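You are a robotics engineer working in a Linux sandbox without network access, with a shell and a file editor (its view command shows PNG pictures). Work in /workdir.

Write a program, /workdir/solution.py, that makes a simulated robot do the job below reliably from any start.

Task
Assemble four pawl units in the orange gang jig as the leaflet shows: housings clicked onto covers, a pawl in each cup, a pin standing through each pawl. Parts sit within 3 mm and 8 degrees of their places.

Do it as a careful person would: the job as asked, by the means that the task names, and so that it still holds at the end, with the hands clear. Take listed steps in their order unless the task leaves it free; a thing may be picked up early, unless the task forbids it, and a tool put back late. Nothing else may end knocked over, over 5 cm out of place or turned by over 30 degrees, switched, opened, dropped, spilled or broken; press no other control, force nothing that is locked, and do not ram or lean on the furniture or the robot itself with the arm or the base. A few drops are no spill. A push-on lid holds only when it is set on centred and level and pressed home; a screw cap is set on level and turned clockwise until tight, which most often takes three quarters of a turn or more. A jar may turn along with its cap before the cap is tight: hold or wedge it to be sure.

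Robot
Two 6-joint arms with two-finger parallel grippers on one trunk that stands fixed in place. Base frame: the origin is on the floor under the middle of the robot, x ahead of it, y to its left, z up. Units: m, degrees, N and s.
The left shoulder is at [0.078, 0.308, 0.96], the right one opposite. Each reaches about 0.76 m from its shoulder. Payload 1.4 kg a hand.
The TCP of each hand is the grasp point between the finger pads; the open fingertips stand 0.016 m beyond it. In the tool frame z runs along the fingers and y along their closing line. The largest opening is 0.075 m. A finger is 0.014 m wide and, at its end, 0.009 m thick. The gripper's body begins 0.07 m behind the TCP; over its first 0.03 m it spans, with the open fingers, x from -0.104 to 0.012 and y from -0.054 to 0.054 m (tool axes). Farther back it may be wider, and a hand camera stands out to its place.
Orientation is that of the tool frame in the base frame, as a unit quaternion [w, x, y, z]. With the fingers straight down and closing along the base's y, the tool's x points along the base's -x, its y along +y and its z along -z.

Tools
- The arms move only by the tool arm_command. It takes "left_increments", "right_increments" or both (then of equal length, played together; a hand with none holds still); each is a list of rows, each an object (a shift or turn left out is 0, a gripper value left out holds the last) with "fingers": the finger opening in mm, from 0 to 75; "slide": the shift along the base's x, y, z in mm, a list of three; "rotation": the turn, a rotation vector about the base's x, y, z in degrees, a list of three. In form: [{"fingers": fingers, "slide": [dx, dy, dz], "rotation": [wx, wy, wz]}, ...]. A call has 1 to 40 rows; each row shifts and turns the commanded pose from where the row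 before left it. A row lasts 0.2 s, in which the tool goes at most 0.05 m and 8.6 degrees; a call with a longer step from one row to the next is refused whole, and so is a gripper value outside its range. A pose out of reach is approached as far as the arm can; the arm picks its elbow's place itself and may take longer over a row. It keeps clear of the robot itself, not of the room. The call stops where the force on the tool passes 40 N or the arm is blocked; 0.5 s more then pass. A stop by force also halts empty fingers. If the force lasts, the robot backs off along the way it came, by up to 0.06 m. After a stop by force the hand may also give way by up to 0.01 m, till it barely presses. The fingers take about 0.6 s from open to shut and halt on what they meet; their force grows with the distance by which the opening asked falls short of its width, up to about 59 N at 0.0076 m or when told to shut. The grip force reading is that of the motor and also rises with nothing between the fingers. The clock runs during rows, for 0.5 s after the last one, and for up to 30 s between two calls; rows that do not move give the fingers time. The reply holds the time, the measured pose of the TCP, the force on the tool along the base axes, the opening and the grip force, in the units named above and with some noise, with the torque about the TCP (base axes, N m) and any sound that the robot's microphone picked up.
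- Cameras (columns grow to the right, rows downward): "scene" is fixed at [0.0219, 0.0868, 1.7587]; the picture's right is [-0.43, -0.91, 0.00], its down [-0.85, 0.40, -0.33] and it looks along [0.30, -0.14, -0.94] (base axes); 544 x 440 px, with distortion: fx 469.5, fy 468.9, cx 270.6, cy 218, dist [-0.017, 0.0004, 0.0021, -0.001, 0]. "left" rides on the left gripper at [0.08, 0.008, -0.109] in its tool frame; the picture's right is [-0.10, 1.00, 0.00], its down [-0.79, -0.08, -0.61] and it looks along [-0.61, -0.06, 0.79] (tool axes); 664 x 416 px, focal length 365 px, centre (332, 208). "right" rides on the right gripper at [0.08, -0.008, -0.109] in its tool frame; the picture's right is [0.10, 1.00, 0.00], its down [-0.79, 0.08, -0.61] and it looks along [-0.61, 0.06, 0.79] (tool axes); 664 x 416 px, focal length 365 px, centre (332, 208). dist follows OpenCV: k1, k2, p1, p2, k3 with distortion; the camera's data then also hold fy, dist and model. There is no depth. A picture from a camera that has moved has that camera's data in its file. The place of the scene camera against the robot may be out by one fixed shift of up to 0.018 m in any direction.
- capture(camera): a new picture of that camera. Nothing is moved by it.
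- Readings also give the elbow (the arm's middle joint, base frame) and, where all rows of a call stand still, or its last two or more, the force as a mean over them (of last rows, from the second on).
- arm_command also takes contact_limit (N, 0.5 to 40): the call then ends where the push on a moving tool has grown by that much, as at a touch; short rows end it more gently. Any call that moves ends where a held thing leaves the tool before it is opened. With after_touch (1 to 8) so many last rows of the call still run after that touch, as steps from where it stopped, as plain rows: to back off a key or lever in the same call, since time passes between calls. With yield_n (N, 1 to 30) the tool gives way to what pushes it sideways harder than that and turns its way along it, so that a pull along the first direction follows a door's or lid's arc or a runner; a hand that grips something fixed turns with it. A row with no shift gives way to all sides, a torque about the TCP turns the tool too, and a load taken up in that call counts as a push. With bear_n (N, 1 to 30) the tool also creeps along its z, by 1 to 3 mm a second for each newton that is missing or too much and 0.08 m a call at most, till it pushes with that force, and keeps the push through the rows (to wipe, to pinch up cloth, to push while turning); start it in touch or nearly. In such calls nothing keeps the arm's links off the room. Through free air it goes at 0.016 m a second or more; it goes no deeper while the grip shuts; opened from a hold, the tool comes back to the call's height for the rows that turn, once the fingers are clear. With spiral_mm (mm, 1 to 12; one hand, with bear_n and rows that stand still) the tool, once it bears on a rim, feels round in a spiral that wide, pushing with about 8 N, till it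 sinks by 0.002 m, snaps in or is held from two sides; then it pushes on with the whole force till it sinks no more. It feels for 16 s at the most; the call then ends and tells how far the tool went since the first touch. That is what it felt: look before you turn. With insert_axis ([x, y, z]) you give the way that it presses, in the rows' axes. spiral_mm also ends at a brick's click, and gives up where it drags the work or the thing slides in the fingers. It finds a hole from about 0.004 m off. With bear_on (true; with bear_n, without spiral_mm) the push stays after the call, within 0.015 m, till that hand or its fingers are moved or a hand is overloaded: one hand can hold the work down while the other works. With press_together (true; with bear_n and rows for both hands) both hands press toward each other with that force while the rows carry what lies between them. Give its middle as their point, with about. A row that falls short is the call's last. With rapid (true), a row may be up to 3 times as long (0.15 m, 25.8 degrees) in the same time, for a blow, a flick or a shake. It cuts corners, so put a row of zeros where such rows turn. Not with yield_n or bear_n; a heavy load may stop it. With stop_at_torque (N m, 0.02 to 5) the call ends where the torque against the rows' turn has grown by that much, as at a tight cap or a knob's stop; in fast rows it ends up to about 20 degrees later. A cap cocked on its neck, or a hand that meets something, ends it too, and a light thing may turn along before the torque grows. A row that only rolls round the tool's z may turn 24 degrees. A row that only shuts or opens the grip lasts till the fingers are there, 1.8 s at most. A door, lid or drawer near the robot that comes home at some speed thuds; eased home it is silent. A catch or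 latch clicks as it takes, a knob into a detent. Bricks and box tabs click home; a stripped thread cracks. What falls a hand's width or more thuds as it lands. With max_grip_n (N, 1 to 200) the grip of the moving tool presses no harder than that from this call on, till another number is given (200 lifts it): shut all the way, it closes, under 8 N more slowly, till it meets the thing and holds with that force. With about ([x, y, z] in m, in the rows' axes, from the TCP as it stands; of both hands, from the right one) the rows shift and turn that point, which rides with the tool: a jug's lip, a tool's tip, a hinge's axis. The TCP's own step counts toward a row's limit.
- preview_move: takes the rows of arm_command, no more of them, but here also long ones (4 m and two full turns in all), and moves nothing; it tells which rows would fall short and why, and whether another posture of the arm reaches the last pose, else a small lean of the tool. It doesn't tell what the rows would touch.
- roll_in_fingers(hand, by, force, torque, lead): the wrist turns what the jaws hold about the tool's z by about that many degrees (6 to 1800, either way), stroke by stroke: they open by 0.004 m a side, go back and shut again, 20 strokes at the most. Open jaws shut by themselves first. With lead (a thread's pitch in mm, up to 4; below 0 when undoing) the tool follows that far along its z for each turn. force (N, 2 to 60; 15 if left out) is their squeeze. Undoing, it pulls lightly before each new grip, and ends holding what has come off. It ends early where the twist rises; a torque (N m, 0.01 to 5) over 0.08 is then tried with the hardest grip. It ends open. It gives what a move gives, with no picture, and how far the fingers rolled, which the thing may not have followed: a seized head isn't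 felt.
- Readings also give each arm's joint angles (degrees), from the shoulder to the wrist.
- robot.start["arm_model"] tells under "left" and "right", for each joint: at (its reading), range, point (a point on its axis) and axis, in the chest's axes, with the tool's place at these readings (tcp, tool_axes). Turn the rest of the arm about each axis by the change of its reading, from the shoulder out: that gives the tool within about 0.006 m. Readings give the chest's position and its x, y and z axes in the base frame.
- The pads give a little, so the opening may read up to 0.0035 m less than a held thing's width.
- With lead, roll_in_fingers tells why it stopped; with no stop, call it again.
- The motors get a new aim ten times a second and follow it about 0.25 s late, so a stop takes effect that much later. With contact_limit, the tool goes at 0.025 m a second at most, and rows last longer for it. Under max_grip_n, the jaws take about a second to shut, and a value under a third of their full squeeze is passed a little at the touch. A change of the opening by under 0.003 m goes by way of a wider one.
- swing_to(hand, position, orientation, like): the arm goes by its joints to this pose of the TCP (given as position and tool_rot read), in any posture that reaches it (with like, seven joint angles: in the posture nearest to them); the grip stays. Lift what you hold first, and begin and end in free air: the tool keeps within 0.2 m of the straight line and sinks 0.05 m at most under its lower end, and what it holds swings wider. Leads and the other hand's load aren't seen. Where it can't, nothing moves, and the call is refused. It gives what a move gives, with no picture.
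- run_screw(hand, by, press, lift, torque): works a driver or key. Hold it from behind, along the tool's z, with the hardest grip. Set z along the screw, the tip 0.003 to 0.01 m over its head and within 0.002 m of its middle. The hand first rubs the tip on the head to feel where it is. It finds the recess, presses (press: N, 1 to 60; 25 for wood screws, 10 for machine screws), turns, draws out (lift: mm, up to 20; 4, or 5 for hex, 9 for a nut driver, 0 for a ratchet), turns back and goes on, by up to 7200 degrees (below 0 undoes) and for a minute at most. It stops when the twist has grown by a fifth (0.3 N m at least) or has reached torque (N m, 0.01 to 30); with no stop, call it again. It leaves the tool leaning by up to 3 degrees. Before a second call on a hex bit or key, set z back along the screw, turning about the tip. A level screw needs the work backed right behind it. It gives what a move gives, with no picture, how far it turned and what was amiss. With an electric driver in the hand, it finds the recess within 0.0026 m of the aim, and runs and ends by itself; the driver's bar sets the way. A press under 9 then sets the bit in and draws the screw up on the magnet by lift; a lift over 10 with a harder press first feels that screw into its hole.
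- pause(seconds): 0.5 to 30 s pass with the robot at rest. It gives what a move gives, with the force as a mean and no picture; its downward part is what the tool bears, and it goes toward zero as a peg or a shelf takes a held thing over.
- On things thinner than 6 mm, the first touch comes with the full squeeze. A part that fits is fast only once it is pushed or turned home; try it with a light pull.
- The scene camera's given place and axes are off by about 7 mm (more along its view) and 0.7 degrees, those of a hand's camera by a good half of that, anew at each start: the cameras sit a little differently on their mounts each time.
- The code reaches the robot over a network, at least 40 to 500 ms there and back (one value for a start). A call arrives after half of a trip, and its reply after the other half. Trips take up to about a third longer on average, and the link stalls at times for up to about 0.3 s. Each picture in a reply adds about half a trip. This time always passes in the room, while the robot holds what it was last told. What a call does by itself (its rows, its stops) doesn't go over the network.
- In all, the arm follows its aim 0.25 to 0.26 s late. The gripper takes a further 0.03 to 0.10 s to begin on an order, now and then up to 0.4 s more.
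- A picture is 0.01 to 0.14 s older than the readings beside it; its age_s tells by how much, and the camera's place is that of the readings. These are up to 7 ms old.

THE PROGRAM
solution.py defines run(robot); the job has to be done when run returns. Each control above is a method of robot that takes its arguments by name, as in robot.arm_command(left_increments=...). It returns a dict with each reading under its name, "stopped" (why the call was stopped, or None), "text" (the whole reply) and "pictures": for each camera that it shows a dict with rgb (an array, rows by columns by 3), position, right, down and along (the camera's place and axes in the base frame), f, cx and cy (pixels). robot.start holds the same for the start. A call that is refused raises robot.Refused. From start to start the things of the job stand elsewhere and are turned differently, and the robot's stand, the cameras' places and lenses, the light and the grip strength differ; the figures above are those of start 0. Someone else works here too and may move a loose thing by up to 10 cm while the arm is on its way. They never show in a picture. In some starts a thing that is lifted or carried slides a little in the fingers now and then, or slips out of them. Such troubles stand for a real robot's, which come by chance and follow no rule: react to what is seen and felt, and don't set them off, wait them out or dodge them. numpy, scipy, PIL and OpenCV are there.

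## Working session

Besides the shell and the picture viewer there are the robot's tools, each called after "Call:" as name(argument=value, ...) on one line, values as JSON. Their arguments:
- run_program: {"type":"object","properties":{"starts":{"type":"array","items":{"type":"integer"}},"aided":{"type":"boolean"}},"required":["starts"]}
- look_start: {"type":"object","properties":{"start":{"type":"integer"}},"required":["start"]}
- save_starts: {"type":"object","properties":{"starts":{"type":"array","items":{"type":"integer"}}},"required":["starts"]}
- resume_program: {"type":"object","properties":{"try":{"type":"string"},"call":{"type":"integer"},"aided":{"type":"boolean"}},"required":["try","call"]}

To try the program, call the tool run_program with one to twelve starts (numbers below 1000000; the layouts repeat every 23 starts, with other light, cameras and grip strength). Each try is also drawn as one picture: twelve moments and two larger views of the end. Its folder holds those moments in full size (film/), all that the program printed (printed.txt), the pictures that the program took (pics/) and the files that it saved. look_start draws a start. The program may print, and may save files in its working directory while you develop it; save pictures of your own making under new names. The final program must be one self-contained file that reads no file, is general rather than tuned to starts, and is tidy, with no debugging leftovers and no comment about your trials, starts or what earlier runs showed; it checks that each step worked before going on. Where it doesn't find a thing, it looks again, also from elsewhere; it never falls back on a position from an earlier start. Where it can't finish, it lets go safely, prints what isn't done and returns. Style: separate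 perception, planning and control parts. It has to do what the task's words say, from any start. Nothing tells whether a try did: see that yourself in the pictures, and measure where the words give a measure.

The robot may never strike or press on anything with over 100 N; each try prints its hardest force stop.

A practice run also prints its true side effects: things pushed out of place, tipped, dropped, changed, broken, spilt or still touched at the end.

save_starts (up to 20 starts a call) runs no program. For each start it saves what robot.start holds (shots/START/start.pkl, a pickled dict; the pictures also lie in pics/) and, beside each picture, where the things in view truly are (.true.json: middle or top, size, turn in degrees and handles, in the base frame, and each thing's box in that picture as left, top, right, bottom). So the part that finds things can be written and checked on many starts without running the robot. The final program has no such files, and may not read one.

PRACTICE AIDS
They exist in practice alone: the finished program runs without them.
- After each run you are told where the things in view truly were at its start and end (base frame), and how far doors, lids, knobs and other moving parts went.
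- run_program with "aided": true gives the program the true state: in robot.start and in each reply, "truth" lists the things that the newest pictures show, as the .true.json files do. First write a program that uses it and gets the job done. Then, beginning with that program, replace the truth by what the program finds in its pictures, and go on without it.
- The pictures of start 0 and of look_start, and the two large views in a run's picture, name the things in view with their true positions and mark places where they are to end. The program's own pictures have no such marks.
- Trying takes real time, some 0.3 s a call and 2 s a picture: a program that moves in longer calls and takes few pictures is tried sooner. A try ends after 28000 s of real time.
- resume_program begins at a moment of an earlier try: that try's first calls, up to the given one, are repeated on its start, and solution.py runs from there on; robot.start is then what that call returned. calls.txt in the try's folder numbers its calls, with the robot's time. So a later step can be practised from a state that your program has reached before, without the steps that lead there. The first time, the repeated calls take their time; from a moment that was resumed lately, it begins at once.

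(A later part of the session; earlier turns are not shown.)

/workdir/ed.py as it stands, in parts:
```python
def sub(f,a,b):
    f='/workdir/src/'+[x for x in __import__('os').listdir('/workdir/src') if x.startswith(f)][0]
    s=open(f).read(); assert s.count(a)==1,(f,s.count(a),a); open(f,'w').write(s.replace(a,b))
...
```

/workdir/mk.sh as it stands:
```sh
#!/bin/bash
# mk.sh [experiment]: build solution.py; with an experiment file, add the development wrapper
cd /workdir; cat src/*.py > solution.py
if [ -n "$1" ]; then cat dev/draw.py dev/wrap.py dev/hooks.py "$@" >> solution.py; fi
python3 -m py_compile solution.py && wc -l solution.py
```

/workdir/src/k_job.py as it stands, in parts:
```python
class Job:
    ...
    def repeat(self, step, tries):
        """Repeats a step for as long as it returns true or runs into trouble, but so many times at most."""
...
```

```bash
cd /workdir && cat src/k_job.py dev/hooks.py dev/wrap.py dev/x4.py dev/x5.py
```

```text
class Job:
    """Builds the units in the leaflet's order: all covers, all housings, all pawls, all pins."""

    # How high over its seat a part is lined up, how exactly, and how near to the seat it must then come down.
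    ENTRIES = {"cover": (24, 1.4, 2.5), "housing": (17, 1.2, 4), "pawl": (9.5, 0.7, 1.8)}
    # How far a part may end from its seat: sideways and in height (mm), in tilt and in yaw (degrees).
    TOLERANCES = {"cover": (2.6, 1.8, 4, 6.5), "housing": (2.6, 1.5, 4, 6.5), "pawl": (2.7, 1.6, 7, 5),
                  "pin": (2.7, 2.6, 9, 360)}

    def __init__(self, robot):
        self.lookout = Lookout(robot)
        self.scene, self.handler = self.lookout.scene, Handler(self.lookout)
        self.units, self.shunned, self.troubles = [{} for _ in STATIONS], [], []

    def seat(self, kind, station):
        jig = self.scene.one("jig").pose
        if kind in ("cover", "housing"):
            return jig @ flat_pose(*STATIONS[station], SEATS[kind])
        housing = self.units[station]["housing"].pose
        return housing @ flat_pose(*CUP, SEATS[kind], yaw_of(inv(housing) @ jig) / 2)

    def faults(self, part, station):
        """Which of a part's tolerances it is out of at a station."""
        offset = inv(self.seat(part.kind, station)) @ part.pose
        errors = np.hypot(*offset[:2, 3]), offset[2, 3], tilt_of(offset), yaw_of(offset)
        return np.abs(errors) > self.TOLERANCES[part.kind]

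    def open_stations(self, kind):
        """The stations that are ready for a part of this kind."""
        return [station for station, unit in enumerate(self.units) if set(unit) == set(PARTS[:PARTS.index(kind)])]

    def crooked_stations(self):
        """The stations whose pawl sits well, but is turned wrongly."""
        return [station for station, unit in enumerate(self.units)
                if "pawl" in unit and self.faults(unit["pawl"], station)[3]]

    def loose(self, kind):
        return [part for part in self.scene.all(kind) if part.loose]

    def goals(self, part):
        """The ways to leave a part at a free station: (station, pose from the seat), pose and cost of each."""
        ways = [(np.eye(4), 0)]
        if part.kind == "pawl":
            ways = [(pose(drop * UP), (drop / 2.5) ** 2) for drop in (1, 1.8, 2.6, 3.4, 4.2)]
        elif part.kind == "pin":
            ways = [(flat_pose(0, 0, 0, yaw), 0) for yaw in range(0, 360, 15)]
        others = [other for other in self.loose(part.kind) if other is not part]
        rows = [((station, way), self.seat(part.kind, station) @ way, cost)
                for station in self.open_stations(part.kind) for way, cost in ways
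                if all(apart(other.pose, self.seat(part.kind, station))[0] > 30 for other in others)]
        return [np.array([row[k] for row in rows], object if k == 0 else float) for k in range(3)]

    def fetch(self, kind):
        """Takes up a loose part and returns the arm and the planned move, or else shoves a pawl."""
        jig = self.scene.one("jig")
        parts = sorted(self.loose(kind), key=lambda part: (part.middle[2] < 30, tilt_of(part.pose) > 12,
                                                           np.linalg.norm(part.middle - jig.middle)))
        for part in parts:
            _, places, costs = self.goals(part)
            move = len(places) and plan_move(self.scene, part, places, costs, self.shunned)
            if move:
                self.shunned.append((move.side, part.pose @ move.grasp.pose))
                return self.handler.pick(part, move, lambda rig: not move.direct or plan_release(
                    self.scene, rig, places, costs) is not None), move
        if kind == "pawl" and any(self.shove(part, swerves=range(0, 360, 30), depth=5.5) for part in parts):
            return None
        raise Trouble("no %s can be picked up" % kind)

    def shove(self, pawl, **how):
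        stroke = plan_shove(self.scene, pawl, self.shunned, **how)
        if stroke:
            self.shunned.append((stroke.side, stroke.start))
            self.handler.shove(pawl, stroke)
        return bool(stroke)

    def set_down(self, arm, wanted=None):
        """Leaves the load at a place on the way, or at any spare place."""
        part, place = arm.rig.held, plan_set_down(self.scene, arm.rig, wanted)
        if place is None:
            raise Trouble("there is no place to leave the %s" % part.kind)
        self.handler.lower(arm, lambda: place, *((13, 0.8, 3) if part.kind == "pin" else (6, 2.5, 4)), tries=3)
        self.handler.release(arm, stroke_after(place))
        if part.kind == "pawl":
            self.lookout.lose(part)
        else:
            arm.look()

    def insert(self, arm, station, way):
        """Brings the load into its seat; returns whether it got there."""
        kind, unit, snaps = arm.rig.held.kind, self.units[station], arm.snaps

        def place():
            return self.seat(kind, station) @ way

        if kind == "pin":
            return self.handler.thread(arm, place, unit["pawl"], unit["housing"])
        entry, across, play = self.ENTRIES[kind]
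        for _ in range(3):
            if not self.handler.lower(arm, place, entry - way[2, 3], across, play, list(unit.values())[-1:]):
                return False
            if kind == "housing":
                self.handler.press(arm)
            if kind != "housing" or arm.snaps > snaps:
                return True
            self.handler.lift(arm, entry)
            self.handler.watch(arm, unit.values(), 1)
        return False

    def deliver(self, arm, move):
        part = arm.rig.held
        labels, places, costs = self.goals(part)
        index = plan_release(self.scene, arm.rig, places, costs) if move.direct else None
        if index is None:
            return self.set_down(arm, None if move.direct else move.goal)
        station, way = labels[index]
        if not self.insert(arm, station, way):
            raise Trouble("a %s did not go into its place" % part.kind)
        self.handler.release(arm)
        self.accept(self.examine(part, station, arm), station)

    def examine(self, part, station, arm):
        """Finds a part anew at the station where an arm has just left it, in pictures from several sides."""
        kind, frame, unit = part.kind, part.pose, self.units[station]
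        self.scene.forget(part)
        unit.pop(kind, None)
        views = [self.handler.watch(arm, [body for body in unit.values() if not body.buried], 1)]
        seat = self.seat(kind, station)
        for group in dropped_poses(kind, frame, seat):
            if part.small:
                count = 1 if kind == "pawl" and len(views) == 1 else 2
                views += self.lookout.close_views(seat[:3, 3] + 12 * UP, 165, count, len(views))
            noise = spread(0.7, (2, 2, 6)) if part.small else spread(1.5, 3)
            found = self.scene.adopt(views, [(kind, guess, noise) for guess in group],
                                     *((0.68, 40) if kind == "pin" else (0.55, 60)))
            if found:
                return found
        self.lookout.leads[kind].append(seat[:3, 3])
        raise Trouble("the %s is not seen where it was left" % kind)

    def accept(self, part, station):
        """Counts a part as fitted if it sits well; a pawl may still have to be turned."""
        if self.faults(part, station)[:3 if part.small else 4].any():
            raise Trouble("a %s does not sit well" % part.kind)
        self.units[station][part.kind], part.loose = part, False
        if part.kind == "housing":
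            self.units[station]["cover"].buried = True

    def twist(self, station):
        """Turns a pawl right in its cup."""
        def righted(frame):
            return frame @ flat_pose(0, 0, 0, -yaw_of(inv(self.seat("pawl", station)) @ frame))

        pawl = self.units[station]["pawl"]
        start = raised(pawl.pose, 1)
        move = Router(self.scene, pawl, start, [righted(start)], 0, (), self.shunned).first_move()
        if not move:
            raise Trouble("a pawl cannot be turned in its cup")
        self.shunned.append((move.side, start @ move.grasp.pose))
        arm = self.handler.grip(pawl, move)
        try:
            arm.move(tool_for(arm.rig, righted(load_pose(arm.rig))), touching=True)
        finally:
            self.handler.release(arm)
        self.accept(self.examine(pawl, station, arm), station)

    def recover(self):
        """Frees both hands: a part that has slipped out is given up for lost, one that is still held is set down."""
        for arm in self.lookout.arms.values():
            rig, part = arm.rig, arm.rig.held
            if part:
                arm.command([{}] * 4)
            if part and arm.lost_hold():
                self.scene.let_go(rig, 1, 3)
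                self.lookout.lose(part)
            if not rig.held and rig.tool()[2, 3] < 100:
                arm.fingers(min(75, rig.width + 6))
            if rig.tool()[2, 3] < 100:
                self.handler.lift(arm, 40)
            if rig.held:
                self.handler.watch(arm, force=2)
                self.set_down(arm)

    def advance(self, kind):
        """Takes one step toward a part of this kind at each station; returns whether there was one to take."""
        crooked = self.crooked_stations()
        if any(rig.held for rig in self.scene.rigs.values()):
            self.recover()
        elif crooked:
            self.twist(crooked[0])
        elif self.open_stations(kind):
            self.lookout.check_doubts()
            for other in PARTS[:max(2, PARTS.index(kind) + 1)]:
                self.lookout.search(other, widely=other == kind and not self.loose(kind))
            fetched = self.fetch(kind)
            if fetched:
                self.deliver(*fetched)
        else:
            return False
        return True

    def repeat(self, step, tries):
        """Repeats a step for as long as it returns true or runs into trouble, but so many times at most."""
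        for _ in range(tries):
            try:
                if not step():
                    return
            except Trouble as trouble:
                if str(trouble) not in self.troubles[-2:]:
                    print("Trouble: %s." % trouble)
                self.troubles.append(str(trouble))
                if step != self.recover:
                    self.repeat(self.recover, 3)

    def report(self):
        for station, unit in enumerate(self.units):
            missing = [kind for kind in PARTS if kind not in unit]
            if missing:
                print("Not done: station %d lacks its %s." % (station + 1, ", ".join(missing)))
        for station in self.crooked_stations():
            print("Not done: the pawl at station %d is turned wrongly." % (station + 1))

    def run(self):
        self.repeat(self.lookout.survey, 3)
        if not self.lookout.lacks("jig", "strip", "rack"):
            for kind in PARTS:
                self.repeat(functools.partial(self.advance, kind), 24)
        for arm in self.lookout.arms.values():
            self.repeat(arm.park, 3)
        self.report()


def run(robot):
    Job(robot).run()
SAVE=True
def tru(name,near):
    c=[t for t in _N['truth'] or [] if name in t['name']]
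    if c:
        t=min(c,key=lambda t:np.linalg.norm(np.array(t['centre'])*1000-(0,0,740)-near)); log('   TRUE',t['name'],np.array(t['centre'])*1000-(0,0,740),t['yaw'],t['tilt'],np.array(t['foot_top_z'])*1000-740)
def hook(cls,name,after,before=None):
    f=getattr(cls,name)
    def g(*a,**k):
        b=before(*a,**k) if before else None
        r=f(*a,**k)
        if after: after(b,r,*a,**k)
        return r
    setattr(cls,name,g)
def fmt(x): return f"{x[:3,3].round(1)} yaw {yaw_of(x):.1f} tilt {float(tilt_of(x)):.1f}"
hook(Arm,'creep',lambda b,r,s,tool,pt,*a:log('creep',r,'n',_N['calls']-b[0],'from',b[1].round(1),'to',(apply(s.rig.tool(),pt)-apply(tool,pt)).round(1)),lambda s,tool,pt,*a:(_N['calls'],apply(s.rig.tool(),pt)-apply(tool,pt)))
def _inh(arm,mv): return (to_twist(inv(mv.grasp.settled)@inv(arm.rig.held.pose)@arm.rig.hand.pose)*[1,1,1,57.3,57.3,57.3]).round(1)
hook(Handler,'grip',lambda b,arm,s,part,mv,*a:log('GRIPPED w',round(arm.rig.width,1),_inh(arm,mv)),
     lambda s,part,mv,*a:log('GRIP',part.kind,fmt(part.pose),mv.side,mv.direct,'w',round(mv.grasp.width),'tip',apply(mv.grasp.settled,FINGERTIP*UP).round(1),'roll',round(apart(mv.grasp.pose,mv.grasp.settled)[1]),'goal',fmt(mv.goal),'lean',round(180-float(tilt_of(part.pose@mv.grasp.pose))),round(180-float(tilt_of(mv.goal@mv.grasp.settled)))))
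hook(Handler,'pick',lambda b,arm,s,part,mv,*a:log('PICKED',part.kind,'w',round(arm.rig.width,1),'inhand',_inh(arm,mv)))
hook(Handler,'sink',lambda b,r,s,arm,place,*a:log('DOWN',fmt(inv(place)@load_pose(arm.rig)),'inhand',foot_of(arm.rig).round(1),'w',round(arm.rig.width,1)))
hook(Handler,'shove',None,lambda s,p,st:log('SHOVE',fmt(p.pose),st.side,st.edge,'lean',round(180-float(tilt_of(st.start))),(st.end-st.start)[:3,3]))
hook(Lookout,'lose',None,lambda s,p:log('LOSE',p.kind,p.middle))
hook(Lookout,'search_around',lambda b,r,s,k,pl:log('SEARCHED',k,pl.round(),[fmt(p.pose) for p in s.scene.all(k) if p not in b]),lambda s,k,pl:s.scene.all(k))
hook(Lookout,'survey',lambda b,r,s:(log('SURVEYED'),show(s.scene)))
def _ex(b,part,s,p0,st,*a):
    v=s.scene.views[-1]; log('EXAMINED',part.kind,st,fmt(inv(s.seat(part.kind,st))@part.pose),np.round(v.scores.get(part,(0,0)),2),s.faults(part,st)*1); tru(part.kind,part.middle)
    os.makedirs('ov',exist_ok=True); cv2.imwrite(f'ov/{_N["calls"]:04d}.jpg',overlay(s.scene,v)[:660],[1,88])
hook(Job,'examine',_ex)
hook(Job,'advance',None,lambda s,k:dump(s,f'ck{_N["calls"]}.pkl') if k in('pawl','pin') or _N['calls']<60 else 0)
hook(Arm,'fingers',lambda b,r,s,w,**k:log('fingers',round(w,1),round(s.rig.width,1),'jitter',(apply(s.rig.tool(),20*UP)-b).round(1)),lambda s,w,**k:apply(s.rig.tool(),20*UP))
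hook(Handler,'press',lambda b,r,s,arm:log('PRESSED',arm.snaps-b),lambda s,arm:arm.snaps)
_ad=Scene.adopt
def _adopt(s,views,guesses,*a):
    r=_ad(s,views,guesses,*a)
    if guesses and guesses[0][0] in('pin','pawl'): log('adopt',guesses[0][0],len(views),len(guesses),r and (fmt(r.pose),np.round(views[-1].scores[r],2)))
    return r
Scene.adopt=_adopt
hook(Trouble,'__init__',None,lambda s,*a:log('TROUBLE',*a))

# ---- development wrapper ----
import pickle,time,os,traceback,copyreg
np.set_printoptions(precision=2,suppress=True,linewidth=200)
_log=open('log.txt','w')
_N={'calls':0,'pics':0,'t':0.0,'truth':None,'robot':None}
def log(*a): print(f"[{_N['calls']} {_N['t']:.0f}s]",*a,file=_log,flush=True)
class Spy:
    def __init__(s,r): _N['robot']=r; s.start=r.start; s.Refused=r.Refused
    def __getstate__(s): return {}
    def __setstate__(s,d):
        r=_N['robot']
        if r: s.start=r.start; s.Refused=r.Refused
    def __getattr__(s,k):
        if k.startswith('__'): raise AttributeError(k)
        f=getattr(_N['robot'],k)
        def g(**kw):
            r=f(**kw); _N['calls']+=1; _N['t']=r.get('time',_N['t']); _N.setdefault('last',{}).update(r)
            if r.get('truth'): _N['truth']=r['truth']
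            if k!='capture':
                t=r['text']
                if r['stopped'] or any(w in t.lower() for w in('click','thud','short','sound','heard','crack')) or 'bear_n' in kw: log('TEXT',r['stopped'],'|',' / '.join(l for l in t.split('\n') if not l.startswith(('left_','right_','chest','time'))))
            return r
        return g
_obs=Scene.observe
def _observe(s,side,pic):
    t=time.process_time(); rig=s.rigs[side]; pre=rig.camera(); v=_obs(s,side,pic); _N['pics']+=1; n=_N['calls']
    log('look',side,f'{time.process_time()-t:.1f}s','shift',np.round(apart(pre,v.pose),2),' '.join(f'{b.kind[:3]}{x[0]:.2f}/{x[1]:.0f}' for b,x in v.scores.items() if x[1]))
    if SAVE:
        os.makedirs('ov',exist_ok=True); cv2.imwrite(f'ov/{n:04d}.jpg',overlay(s,v)[:660],[1,88])
    return v
Scene.observe=_observe
_mv=Arm.move
def _move(s,tool,*a,**k):
    p0=s.rig.tool()[:3,3]; r=_mv(s,tool,*a,**k); T=s.rig.tool()
    log('move',s.side[0],tool[:3,3].round(1),'by',round(float(np.linalg.norm(p0-tool[:3,3])),1),'err',(T-tool)[:3,3],'rot',rotvec(T@inv(tool))/DEG,'F',r[s.side+'_wrist_force'],'w',round(s.rig.width,1))
    return r
Arm.move=_move
View.__getstate__=lambda s:{**vars(s),'images':{},'rgb':s.rgb.astype(np.uint8)}
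View.__setstate__=lambda s,d:vars(s).update({**d,'rgb':d['rgb'].astype(np.float32)})
Body.__getstate__=lambda s:{k:v for k,v in vars(s).items() if k!='shape'}
def _bs(s,d): vars(s).update(d); s.shape=shape_of(d['kind'])
Body.__setstate__=_bs
class _P(pickle.Pickler):
    def persistent_id(s,o):
        if isinstance(o,type) and globals().get(o.__name__) is o and o.__module__==Scene.__module__: return o.__name__
    def reducer_override(s,o):
        if type(o).__module__==Scene.__module__ and not isinstance(o,(type,tuple,BaseException)) and not callable(o):
            return copyreg._reconstructor,(type(o),object,None),o.__getstate__()
        return NotImplemented
class _U(pickle.Unpickler):
    def persistent_load(s,n): return globals()[n]
def dump(o,name):
    with open(name,'wb') as f: _P(f).dump(o)
def load(name):
    o=_U(open(name,'rb')).load(); sc=getattr(o,'scene',None)
    if sc:
        for r in sc.rigs.values(): r.open_to(r.width)
    return o
def show(sc):
    for b in sc.bodies: log(' ',b.kind,b.middle.round(1),'z0',round(b.pose[2,3],2),'yaw',round(np.degrees(np.arctan2(b.pose[1,0],b.pose[0,0])),1),'tilt',round(float(tilt_of(b.pose)),1),b.carrier or '')
def run(robot):
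    J=Job(Spy(robot))
    try: J.run()
    except Exception: traceback.print_exc()
    show(J.scene); dump(J,'state.pkl')
def run(robot):
    J=Job(Spy(robot)); sc=J.scene
    def truths():
        for t in _N['truth'] or []:
            if 'pawl' in t['name']: log('   TRUE',np.array(t['centre'])*1000-(0,0,740),t['yaw'],t['tilt'])
    def step():
        if any(r.held for r in sc.rigs.values()): J.recover(); return True
        J.lookout.check_doubts(); J.lookout.search('pawl',widely=False); truths(); dump(J,f'ck{_N["calls"]}.pkl')
        for p in J.loose('pawl'):
            if tilt_of(p.pose)>12:
                mv=plan_move(sc,p,[],[],J.shunned)
                if not mv: log('NOMOVE',fmt(p.pose)); continue
                J.shunned.append((mv.side,p.pose@mv.grasp.pose))
                J.deliver(J.handler.pick(p,mv,lambda r:True),mv); return True
    try:
        J.repeat(J.lookout.survey,3); J.repeat(step,9)
    except Exception: traceback.print_exc()
    show(J.scene); dump(J,'state.pkl')
```

```bash
cd /workdir && cat ed.py && cat tmp/e5.py | head -20 && python3 - <<'E'
from ed import *
sub('k_job','''        for arm in self.lookout.arms.values():
            self.repeat(arm.park, 3)
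''','''        self.repeat(self.recover, 3)
        for arm in self.lookout.arms.values():
            self.repeat(arm.park, 3)
''')
E
./mk.sh dev/x4.py
```

```text
def sub(f,a,b):
    f='/workdir/src/'+[x for x in __import__('os').listdir('/workdir/src') if x.startswith(f)][0]
    s=open(f).read(); assert s.count(a)==1,(f,s.count(a),a); open(f,'w').write(s.replace(a,b))
def between(f,a,b,new):
    f='/workdir/src/'+[x for x in __import__('os').listdir('/workdir/src') if x.startswith(f)][0]
    s=open(f).read(); assert s.count(a)==1,(f,s.count(a),a); i=s.index(a); j=s.index(b,i+len(a)) if b else len(s); open(f,'w').write(s[:i]+new+s[j:])
import sys,re; sys.path.insert(0,'/workdir'); from ed import *
sub('c_','''# Sections of a finger as''','''# A way to hold a part: the tool's pose in the part's axes as the fingers begin to close and once they
# have squared it up, the width between the pads, and a point of the part that they centre.
Grasp = collections.namedtuple("Grasp", "pose settled width pinch cost")

# Sections of a finger as''')
sub('d_','self.held, self.pinch, self.sureness','self.held, self.grasp, self.sureness')
sub('e_','''    def grab(self, rig, body, pinch):
        """Moves a body into the hand, whose pads have centred its point `pinch` and squared it up."""
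        frame = inv(rig.camera()) @ body.pose
''','''    def grab(self, rig, body, grasp):
        """Moves a body into the hand, whose pads have centred it and squared it up."""
        frame, pinch = inv(rig.camera()) @ body.pose @ grasp.pose @ inv(grasp.settled), grasp.pinch
''')
sub('e_','rig.held, rig.pinch, rig.sureness = rig.side, body, pinch, 1.0','rig.held, rig.grasp, rig.sureness = rig.side, body, grasp, 1.0')
sub('e_','pose(rig.pinch, (inv','pose(rig.grasp.pinch, (inv')
sub('e_','pose(rig.pinch)','pose(rig.grasp.pinch)')
between('g_','# Leans at which a part may','Shove = coll','''# Leans at which a part may be let go, and their costs. Up to 60 degrees a pawl falls onto its flat side.
LEANS = {0: 0, 12: 0.4, 24: 1.5, 34: 3, 44: 5, 52: 5, 59: 7, 100: 12, 115: 12, 180: 20}

2640 solution.py
```

View /workdir/start0/pics/000_scene.png

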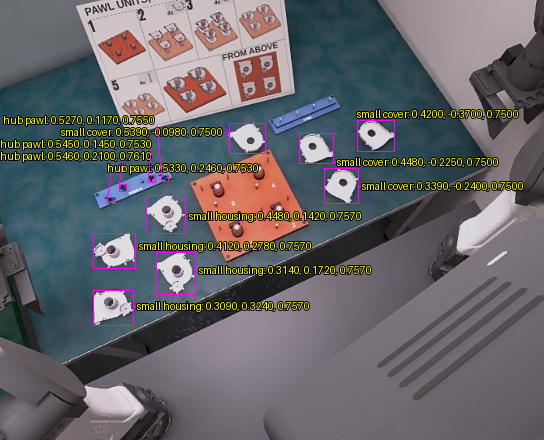

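Call:
run_program(starts=[48,50,56,64,66,70])

```text
start 48: the program ran to its end; ended at 917 s after 546 calls; force stops 0; side effects: none; picture: runs/028_start48/film.png
truly, at the start (base frame, m): small cover middle [0.25, -0.191, 0.75], turned 7.0 degrees; hub pawl middle [0.495, 0.254, 0.761], turned -90.0 degrees; small cover middle [0.283, -0.315, 0.75], turned 78.0 degrees; hub pawl middle [0.496, 0.21, 0.761], turned -50.0 degrees; pivot pin middle [0.495, -0.228, 0.76], turned -90.0 degrees; small cover middle [0.483, -0.083, 0.75], turned 86.0 degrees; hub pawl middle [0.497, 0.168, 0.761], turned -10.0 degrees; pivot pin middle [0.495, -0.272, 0.76], turned -90.0 degrees; small cover middle [0.401, -0.3, 0.75], turned 98.0 degrees; hub pawl middle [0.486, 0.132, 0.753], turned 10.0 degrees; small housing middle [0.348, 0.326, 0.757], turned -17.0 degrees; small housing middle [0.26, 0.165, 0.757], turned 79.0 degrees; small housing middle [0.495, 0.015, 0.757], turned -4.0 degrees; small housing middle [0.478, 0.357, 0.757], turned 59.0 degrees
truly, at the end (base frame, m): small cover middle [0.25, -0.191, 0.75], turned 7.0 degrees; hub pawl middle [0.495, 0.254, 0.761], turned -90.0 degrees; small cover middle [0.283, -0.315, 0.75], turned 78.0 degrees; hub pawl middle [0.496, 0.21, 0.761], turned -50.0 degrees; small cover middle [0.399, -0.08, 0.767], turned -2.0 degrees; hub pawl middle [0.369, 0.038, 0.791], turned -11.0 degrees; small cover middle [0.4, 0.02, 0.767], turned -3.0 degrees; hub pawl middle [0.369, -0.062, 0.791], turned -3.0 degrees; small housing middle [0.348, 0.326, 0.757], turned -17.0 degrees; small housing middle [0.394, -0.08, 0.794], turned -3.0 degrees; small housing middle [0.395, 0.02, 0.794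], turned -3.0 degrees; small housing middle [0.478, 0.357, 0.757], turned 59.0 degrees
Trouble: no cover can be picked up.
Not done: station 3 lacks its cover, housing, pawl, pin.
Not done: station 4 lacks its cover, housing, pawl, pin.

start 50: the program ran to its end; ended at 1250 s after 861 calls; force stops 0; side effects: none; picture: runs/028_start50/film.png
truly, at the start (base frame, m): small cover middle [0.707, -0.208, 0.75], turned -173.0 degrees; hub pawl middle [0.559, 0.405, 0.753], turned -91.0 degrees; pivot pin middle [0.545, -0.034, 0.76], turned -90.0 degrees; small cover middle [0.359, -0.05, 0.75], turned 113.0 degrees; hub pawl middle [0.533, 0.374, 0.756], turned 146.0 degrees; pivot pin middle [0.545, -0.078, 0.76], turned -90.0 degrees; small cover middle [0.471, -0.053, 0.75], turned -153.0 degrees; hub pawl middle [0.547, 0.318, 0.761], turned -10.0 degrees; pivot pin middle [0.545, -0.122, 0.76], turned -90.0 degrees; small cover middle [0.542, -0.262, 0.75], turned -178.0 degrees; hub pawl middle [0.548, 0.262, 0.753], turned 29.0 degrees; pivot pin middle [0.545, -0.166, 0.76], turned -90.0 degrees; small housing middle [0.284, 0.273, 0.757], turned -164.0 degrees; small housing middle [0.311, 0.444, 0.757], turned -33.0 degrees; small housing middle [0.429, 0.281, 0.757], turned -5.0 degrees; small housing middle [0.455, 0.431, 0.757], turned -48.0 degrees
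truly, at the end (base frame, m): small cover middle [0.707, -0.208, 0.75], turned -173.0 degrees; hub pawl middle [0.419, 0.087, 0.791], turned -4.0 degrees; pivot pin middle [0.418, 0.087, 0.793], turned -117.0 degrees; small cover middle [0.45, 0.07, 0.767], turned 0.0 degrees; hub pawl middle [0.533, 0.374, 0.756], turned 146.0 degrees; pivot pin middle [0.312, 0.085, 0.793], turned -120.0 degrees; small cover middle [0.346, 0.07, 0.767], turned 2.0 degrees; hub pawl middle [0.314, 0.085, 0.791], turned 3.0 degrees; pivot pin middle [0.312, 0.185, 0.793], turned 166.0 degrees; small cover middle [0.346, 0.17, 0.767], turned 3.0 degrees; hub pawl middle [0.314, 0.185, 0.791], turned 3.0 degrees; small housing middle [0.341, 0.07, 0.794], turned 3.0 degrees; small housing middle [0.311, 0.444, 0.757], turned -33.0 degrees; small housing middle [0.445, 0.07, 0.794], turned 0.0 degrees; small housing middle [0.341, 0.17, 0.794], turned 3.0 degrees
Trouble: no cover can be picked up.
Not done: station 2 lacks its cover, housing, pawl, pin.

start 56: the program ran to its end; ended at 2045 s after 1326 calls; force stops 0; side effects: none; picture: runs/028_start56/film.png
truly, at the start (base frame, m): small cover middle [0.315, -0.131, 0.75], turned 172.0 degrees; hub pawl middle [0.557, 0.298, 0.753], turned -94.0 degrees; pivot pin middle [0.545, -0.134, 0.76], turned -90.0 degrees; small cover middle [0.357, -0.23, 0.75], turned -164.0 degrees; hub pawl middle [0.535, 0.264, 0.758], turned -59.0 degrees; pivot pin middle [0.545, -0.178, 0.76], turned -90.0 degrees; small cover middle [0.466, -0.212, 0.75], turned 105.0 degrees; hub pawl middle [0.535, 0.215, 0.753], turned -23.0 degrees; pivot pin middle [0.545, -0.222, 0.76], turned -90.0 degrees; small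 cover middle [0.547, -0.403, 0.75], turned 179.0 degrees; hub pawl middle [0.556, 0.16, 0.752], turned 40.0 degrees; pivot pin middle [0.545, -0.266, 0.76], turned -90.0 degrees; small housing middle [0.39, 0.204, 0.757], turned 10.0 degrees; small housing middle [0.336, 0.323, 0.757], turned 126.0 degrees; small housing middle [0.558, 0.036, 0.757], turned -86.0 degrees; small housing middle [0.456, 0.315, 0.757], turned 177.0 degrees
truly, at the end (base frame, m): small cover middle [0.345, 0.07, 0.767], turned 1.0 degrees; hub pawl middle [0.315, -0.014, 0.791], turned 2.0 degrees; small cover middle [0.346, -0.03, 0.767], turned 2.0 degrees; hub pawl middle [0.314, 0.087, 0.791], turned 0.0 degrees; small cover middle [0.45, -0.03, 0.767], turned 3.0 degrees; hub pawl middle [0.419, 0.088, 0.791], turned 0.0 degrees; small cover middle [0.45, 0.07, 0.767], turned 0.0 degrees; hub pawl middle [0.418, -0.015, 0.791], turned 3.0 degrees; small housing middle [0.34, 0.07, 0.794], turned 1.0 degrees; small housing middle [0.341, -0.03, 0.794], turned 2.0 degrees; small housing middle [0.445, -0.03, 0.794], turned 3.0 degrees; small housing middle [0.445, 0.07, 0.794], turned 0.0 degrees
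Trouble: a pin does not sit well.
Trouble: the fingers did not get hold of a pin.

start 64: the program ran to its end; ended at 2315 s after 1213 calls; force stops 1, the hardest at 40 N; side effects: unit pin4 is still touched; picture: runs/028_start64/film.png
truly, at the start (base frame, m): small cover middle [0.319, -0.051, 0.75], turned 65.0 degrees; hub pawl middle [0.545, 0.393, 0.757], turned -98.0 degrees; pivot pin middle [0.545, -0.034, 0.76], turned -90.0 degrees; small cover middle [0.322, -0.165, 0.75], turned -170.0 degrees; hub pawl middle [0.546, 0.36, 0.761], turned -50.0 degrees; pivot pin middle [0.545, -0.078, 0.76], turned -90.0 degrees; small cover middle [0.451, -0.229, 0.75], turned -85.0 degrees; hub pawl middle [0.559, 0.333, 0.753], turned -27.0 degrees; pivot pin middle [0.545, -0.122, 0.76], turned -90.0 degrees; small cover middle [0.442, -0.079, 0.75], turned 111.0 degrees; hub pawl middle [0.547, 0.275, 0.761], turned 30.0 degrees; small housing middle [0.459, 0.523, 0.757], turned -92.0 degrees; small housing middle [0.342, 0.385, 0.757], turned -53.0 degrees; small housing middle [0.535, 0.072, 0.757], turned -175.0 degrees; small housing middle [0.653, 0.449, 0.757], turned -108.0 degrees
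truly, at the end (base frame, m): small cover middle [0.45, 0.07, 0.767], turned -3.0 degrees; hub pawl middle [0.315, 0.087, 0.791], turned -1.0 degrees; small cover middle [0.346, 0.07, 0.767], turned -1.0 degrees; hub pawl middle [0.314, 0.188, 0.791], turned 1.0 degrees; small cover middle [0.45, 0.17, 0.767], turned -1.0 degrees; hub pawl middle [0.419, 0.188, 0.791], turned -1.0 degrees; pivot pin middle [0.314, 0.086, 0.793], turned 78.0 degrees; small cover middle [0.346, 0.17, 0.767], turned 0.0 degrees; pivot pin middle [0.56, -0.12, 0.765], turned -47.0 degrees; small housing middle [0.341, 0.07, 0.794], turned -1.0 degrees; small housing middle [0.445, 0.17, 0.794], turned -1.0 degrees; small housing middle [0.445, 0.07, 0.794], turned -3.0 degrees; small housing middle [0.341, 0.17, 0.794], turned 0.0 degrees; leaflet middle [0.728, 0.144, 0.873], turned -84.0 degrees
~~~~^^
  File "solution.py", line 2511, in run
    self.repeat(functools.partial(self.advance, kind), 24)
    ~~~~~~~~~~~^^^^^^^^^^^^^^^^^^^^^^^^^^^^^^^^^^^^^^^^^^^
  File "solution.py", line 2490, in repeat
    if not step():
           ~~~~^^
  File "solution.py", line 2607, in g
    r=f(*a,**k)
  File "solution.py", line 2481, in advance
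    self.deliver(*fetched)
    ~~~~~~~~~~~~^^^^^^^^^^
  File "solution.py", line 2399, in deliver
    return self.set_down(arm, None if move.direct else move.goal)
           ~~~~~~~~~~~~~^^^^^^^^^^^^^^^^^^^^^^^^^^^^^^^^^^^^^^^^^
  File "solution.py", line 2366, in set_down
    self.handler.lower(arm, lambda: place, *((13, 0.8, 3) if part.kind == "pin" else (6, 2.5, 4)), tries=3)
    ~~~~~~~~~~~~~~~~~~^^^^^^^^^^^^^^^^^^^^^^^^^^^^^^^^^^^^^^^^^^^^^^^^^^^^^^^^^^^^^^^^^^^^^^^^^^^^^^^^^^^^^
  File "solution.py", line 2216, in lower
    self.line_up(arm, lambda: shift @ raised(place(), entry), across, touched)
    ~~~~~~~~~~~~^^^^^^^^^^^^^^^^^^^^^^^^^^^^^^^^^^^^^^^^^^^^^^^^^^^^^^^^^^^^^^
  File "solution.py", line 2192, in line_up
    arm.travel(tool_for(rig, raised(place(), 22)))
    ~~~~~~~~~~^^^^^^^^^^^^^^^^^^^^^^^^^^^^^^^^^^^^
  File "solution.py", line 1978, in travel
    self.move(waypoint, not far, 42 if far else 25)
    ~~~~~~~~~^^^^^^^^^^^^^^^^^^^^^^^^^^^^^^^^^^^^^^
  File "solution.py", line 2572, in _move
    log('move',s.side[0],tool[:3,3].round(1),'by',round(float(np.linalg.norm(p0-tool[:3,3])),1),'err',(T-tool)[:3,3],'rot',rotvec(T@inv(tool))/DEG,'F',r[s.side+'_wrist_force'],'w',round(s.rig.width,1))
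                                                                                                                           ~~~~~~^^^^^^^^^^^^^
  File "solution.py", line 48, in rotvec
    return Rotation.from_matrix(frame[..., :3, :3]).as_rotvec()
           ~~~~~~~~~~~~~~~~~~~~^^^^^^^^^^^^^^^^^^^^
  File "scipy/spatial/transform/_rotation.pyx", line 1159, in scipy.spatial.transform._rotation.Rotation.from_matrix
    u, s, vh = gufunc(a, signature=signature)
               ~~~~~~^^^^^^^^^^^^^^^^^^^^^^^^
    raise LinAlgError("SVD did not converge")
numpy.linalg.LinAlgError: SVD did not converge

start 66: the program ran to its end; ended at 1353 s after 856 calls; force stops 0; side effects: none; picture: runs/028_start66/film.png
truly, at the start (base frame, m): small cover middle [0.444, -0.111, 0.75], turned 83.0 degrees; hub pawl middle [0.605, 0.297, 0.755], turned -101.0 degrees; small cover middle [0.369, -0.237, 0.75], turned 66.0 degrees; hub pawl middle [0.596, 0.26, 0.761], turned -50.0 degrees; small cover middle [0.474, -0.22, 0.75], turned -89.0 degrees; hub pawl middle [0.597, 0.218, 0.761], turned -10.0 degrees; pivot pin middle [0.595, -0.222, 0.76], turned -90.0 degrees; small cover middle [0.502, -0.373, 0.75], turned 80.0 degrees; hub pawl middle [0.612, 0.17, 0.752], turned 77.0 degrees; small housing middle [0.364, 0.163, 0.757], turned 93.0 degrees; small housing middle [0.338, 0.402, 0.757], turned 80.0 degrees; small housing middle [0.767, 0.279, 0.757], turned -166.0 degrees; small housing middle [0.469, 0.322, 0.757], turned 1.0 degrees
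truly, at the end (base frame, m): small cover middle [0.499, -0.03, 0.767], turned -2.0 degrees; hub pawl middle [0.605, 0.297, 0.755], turned -101.0 degrees; small cover middle [0.396, 0.07, 0.767], turned 0.0 degrees; hub pawl middle [0.364, -0.013, 0.791], turned 2.0 degrees; small cover middle [0.395, -0.03, 0.767], turned 1.0 degrees; hub pawl middle [0.469, -0.012, 0.791], turned -2.0 degrees; small cover middle [0.502, -0.373, 0.75], turned 80.0 degrees; hub pawl middle [0.365, 0.087, 0.791], turned 0.0 degrees; small housing middle [0.391, 0.07, 0.794], turned 0.0 degrees; small housing middle [0.39, -0.03, 0.794], turned 0.0 degrees; small housing middle [0.767, 0.279, 0.757], turned -166.0 degrees; small housing middle [0.494, -0.03, 0.794], turned -2.0 degrees
Trouble: no cover can be picked up.
Trouble: a housing is not where it was.
Trouble: a pawl is not where it was.
Trouble: a pin is not where it was.
Trouble: a pose is out of reach.
Not done: station 2 lacks its cover, housing, pawl, pin.

start 70: the program ran to its end; ended at 1911 s after 1107 calls; force stops 0; side effects: none; picture: runs/028_start70/film.png
truly, at the start (base frame, m): small cover middle [0.503, -0.093, 0.75], turned 12.0 degrees; hub pawl middle [0.606, 0.349, 0.755], turned -94.0 degrees; pivot pin middle [0.595, -0.084, 0.76], turned -90.0 degrees; small cover middle [0.372, -0.157, 0.75], turned 15.0 degrees; hub pawl middle [0.596, 0.31, 0.761], turned -50.0 degrees; pivot pin middle [0.595, -0.128, 0.76], turned -90.0 degrees; small cover middle [0.495, -0.205, 0.75], turned -21.0 degrees; hub pawl middle [0.597, 0.268, 0.761], turned -10.0 degrees; pivot pin middle [0.595, -0.172, 0.76], turned -90.0 degrees; small cover middle [0.662, -0.306, 0.75],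 turned 23.0 degrees; hub pawl middle [0.612, 0.216, 0.752], turned 57.0 degrees; small housing middle [0.391, 0.248, 0.757], turned -99.0 degrees; small housing middle [0.377, 0.35, 0.757], turned 6.0 degrees; small housing middle [0.516, 0.301, 0.757], turned -3.0 degrees; small housing middle [0.466, 0.455, 0.757], turned 18.0 degrees
truly, at the end (base frame, m): small cover middle [0.499, 0.02, 0.767], turned 0.0 degrees; hub pawl middle [0.468, 0.138, 0.791], turned 0.0 degrees; small cover middle [0.396, 0.02, 0.767], turned -3.0 degrees; hub pawl middle [0.365, 0.038, 0.791], turned -14.0 degrees; small cover middle [0.396, 0.12, 0.767], turned 1.0 degrees; hub pawl middle [0.364, 0.136, 0.791], turned -3.0 degrees; small cover middle [0.5, 0.12, 0.767], turned -1.0 degrees; small housing middle [0.495, 0.12, 0.794], turned 0.0 degrees; small housing middle [0.39, 0.12, 0.794], turned 1.0 degrees; small housing middle [0.391, 0.02, 0.794], turned -3.0 degrees; small housing middle [0.494, 0.02, 0.794], turned 0.0 degrees
Trouble: a pawl is not where it was.
Trouble: no pawl can be picked up.
Trouble: the fingers did not get hold of a pin.
Trouble: a pose is out of reach.
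Trouble: a pawl cannot be turned in its cup.
Not done: station 1 lacks its pawl, pin.
Not done: station 2 lacks its pin.
Not done: station 4 lacks its pin.
Not done: the pawl at station 3 is turned wrongly.
```

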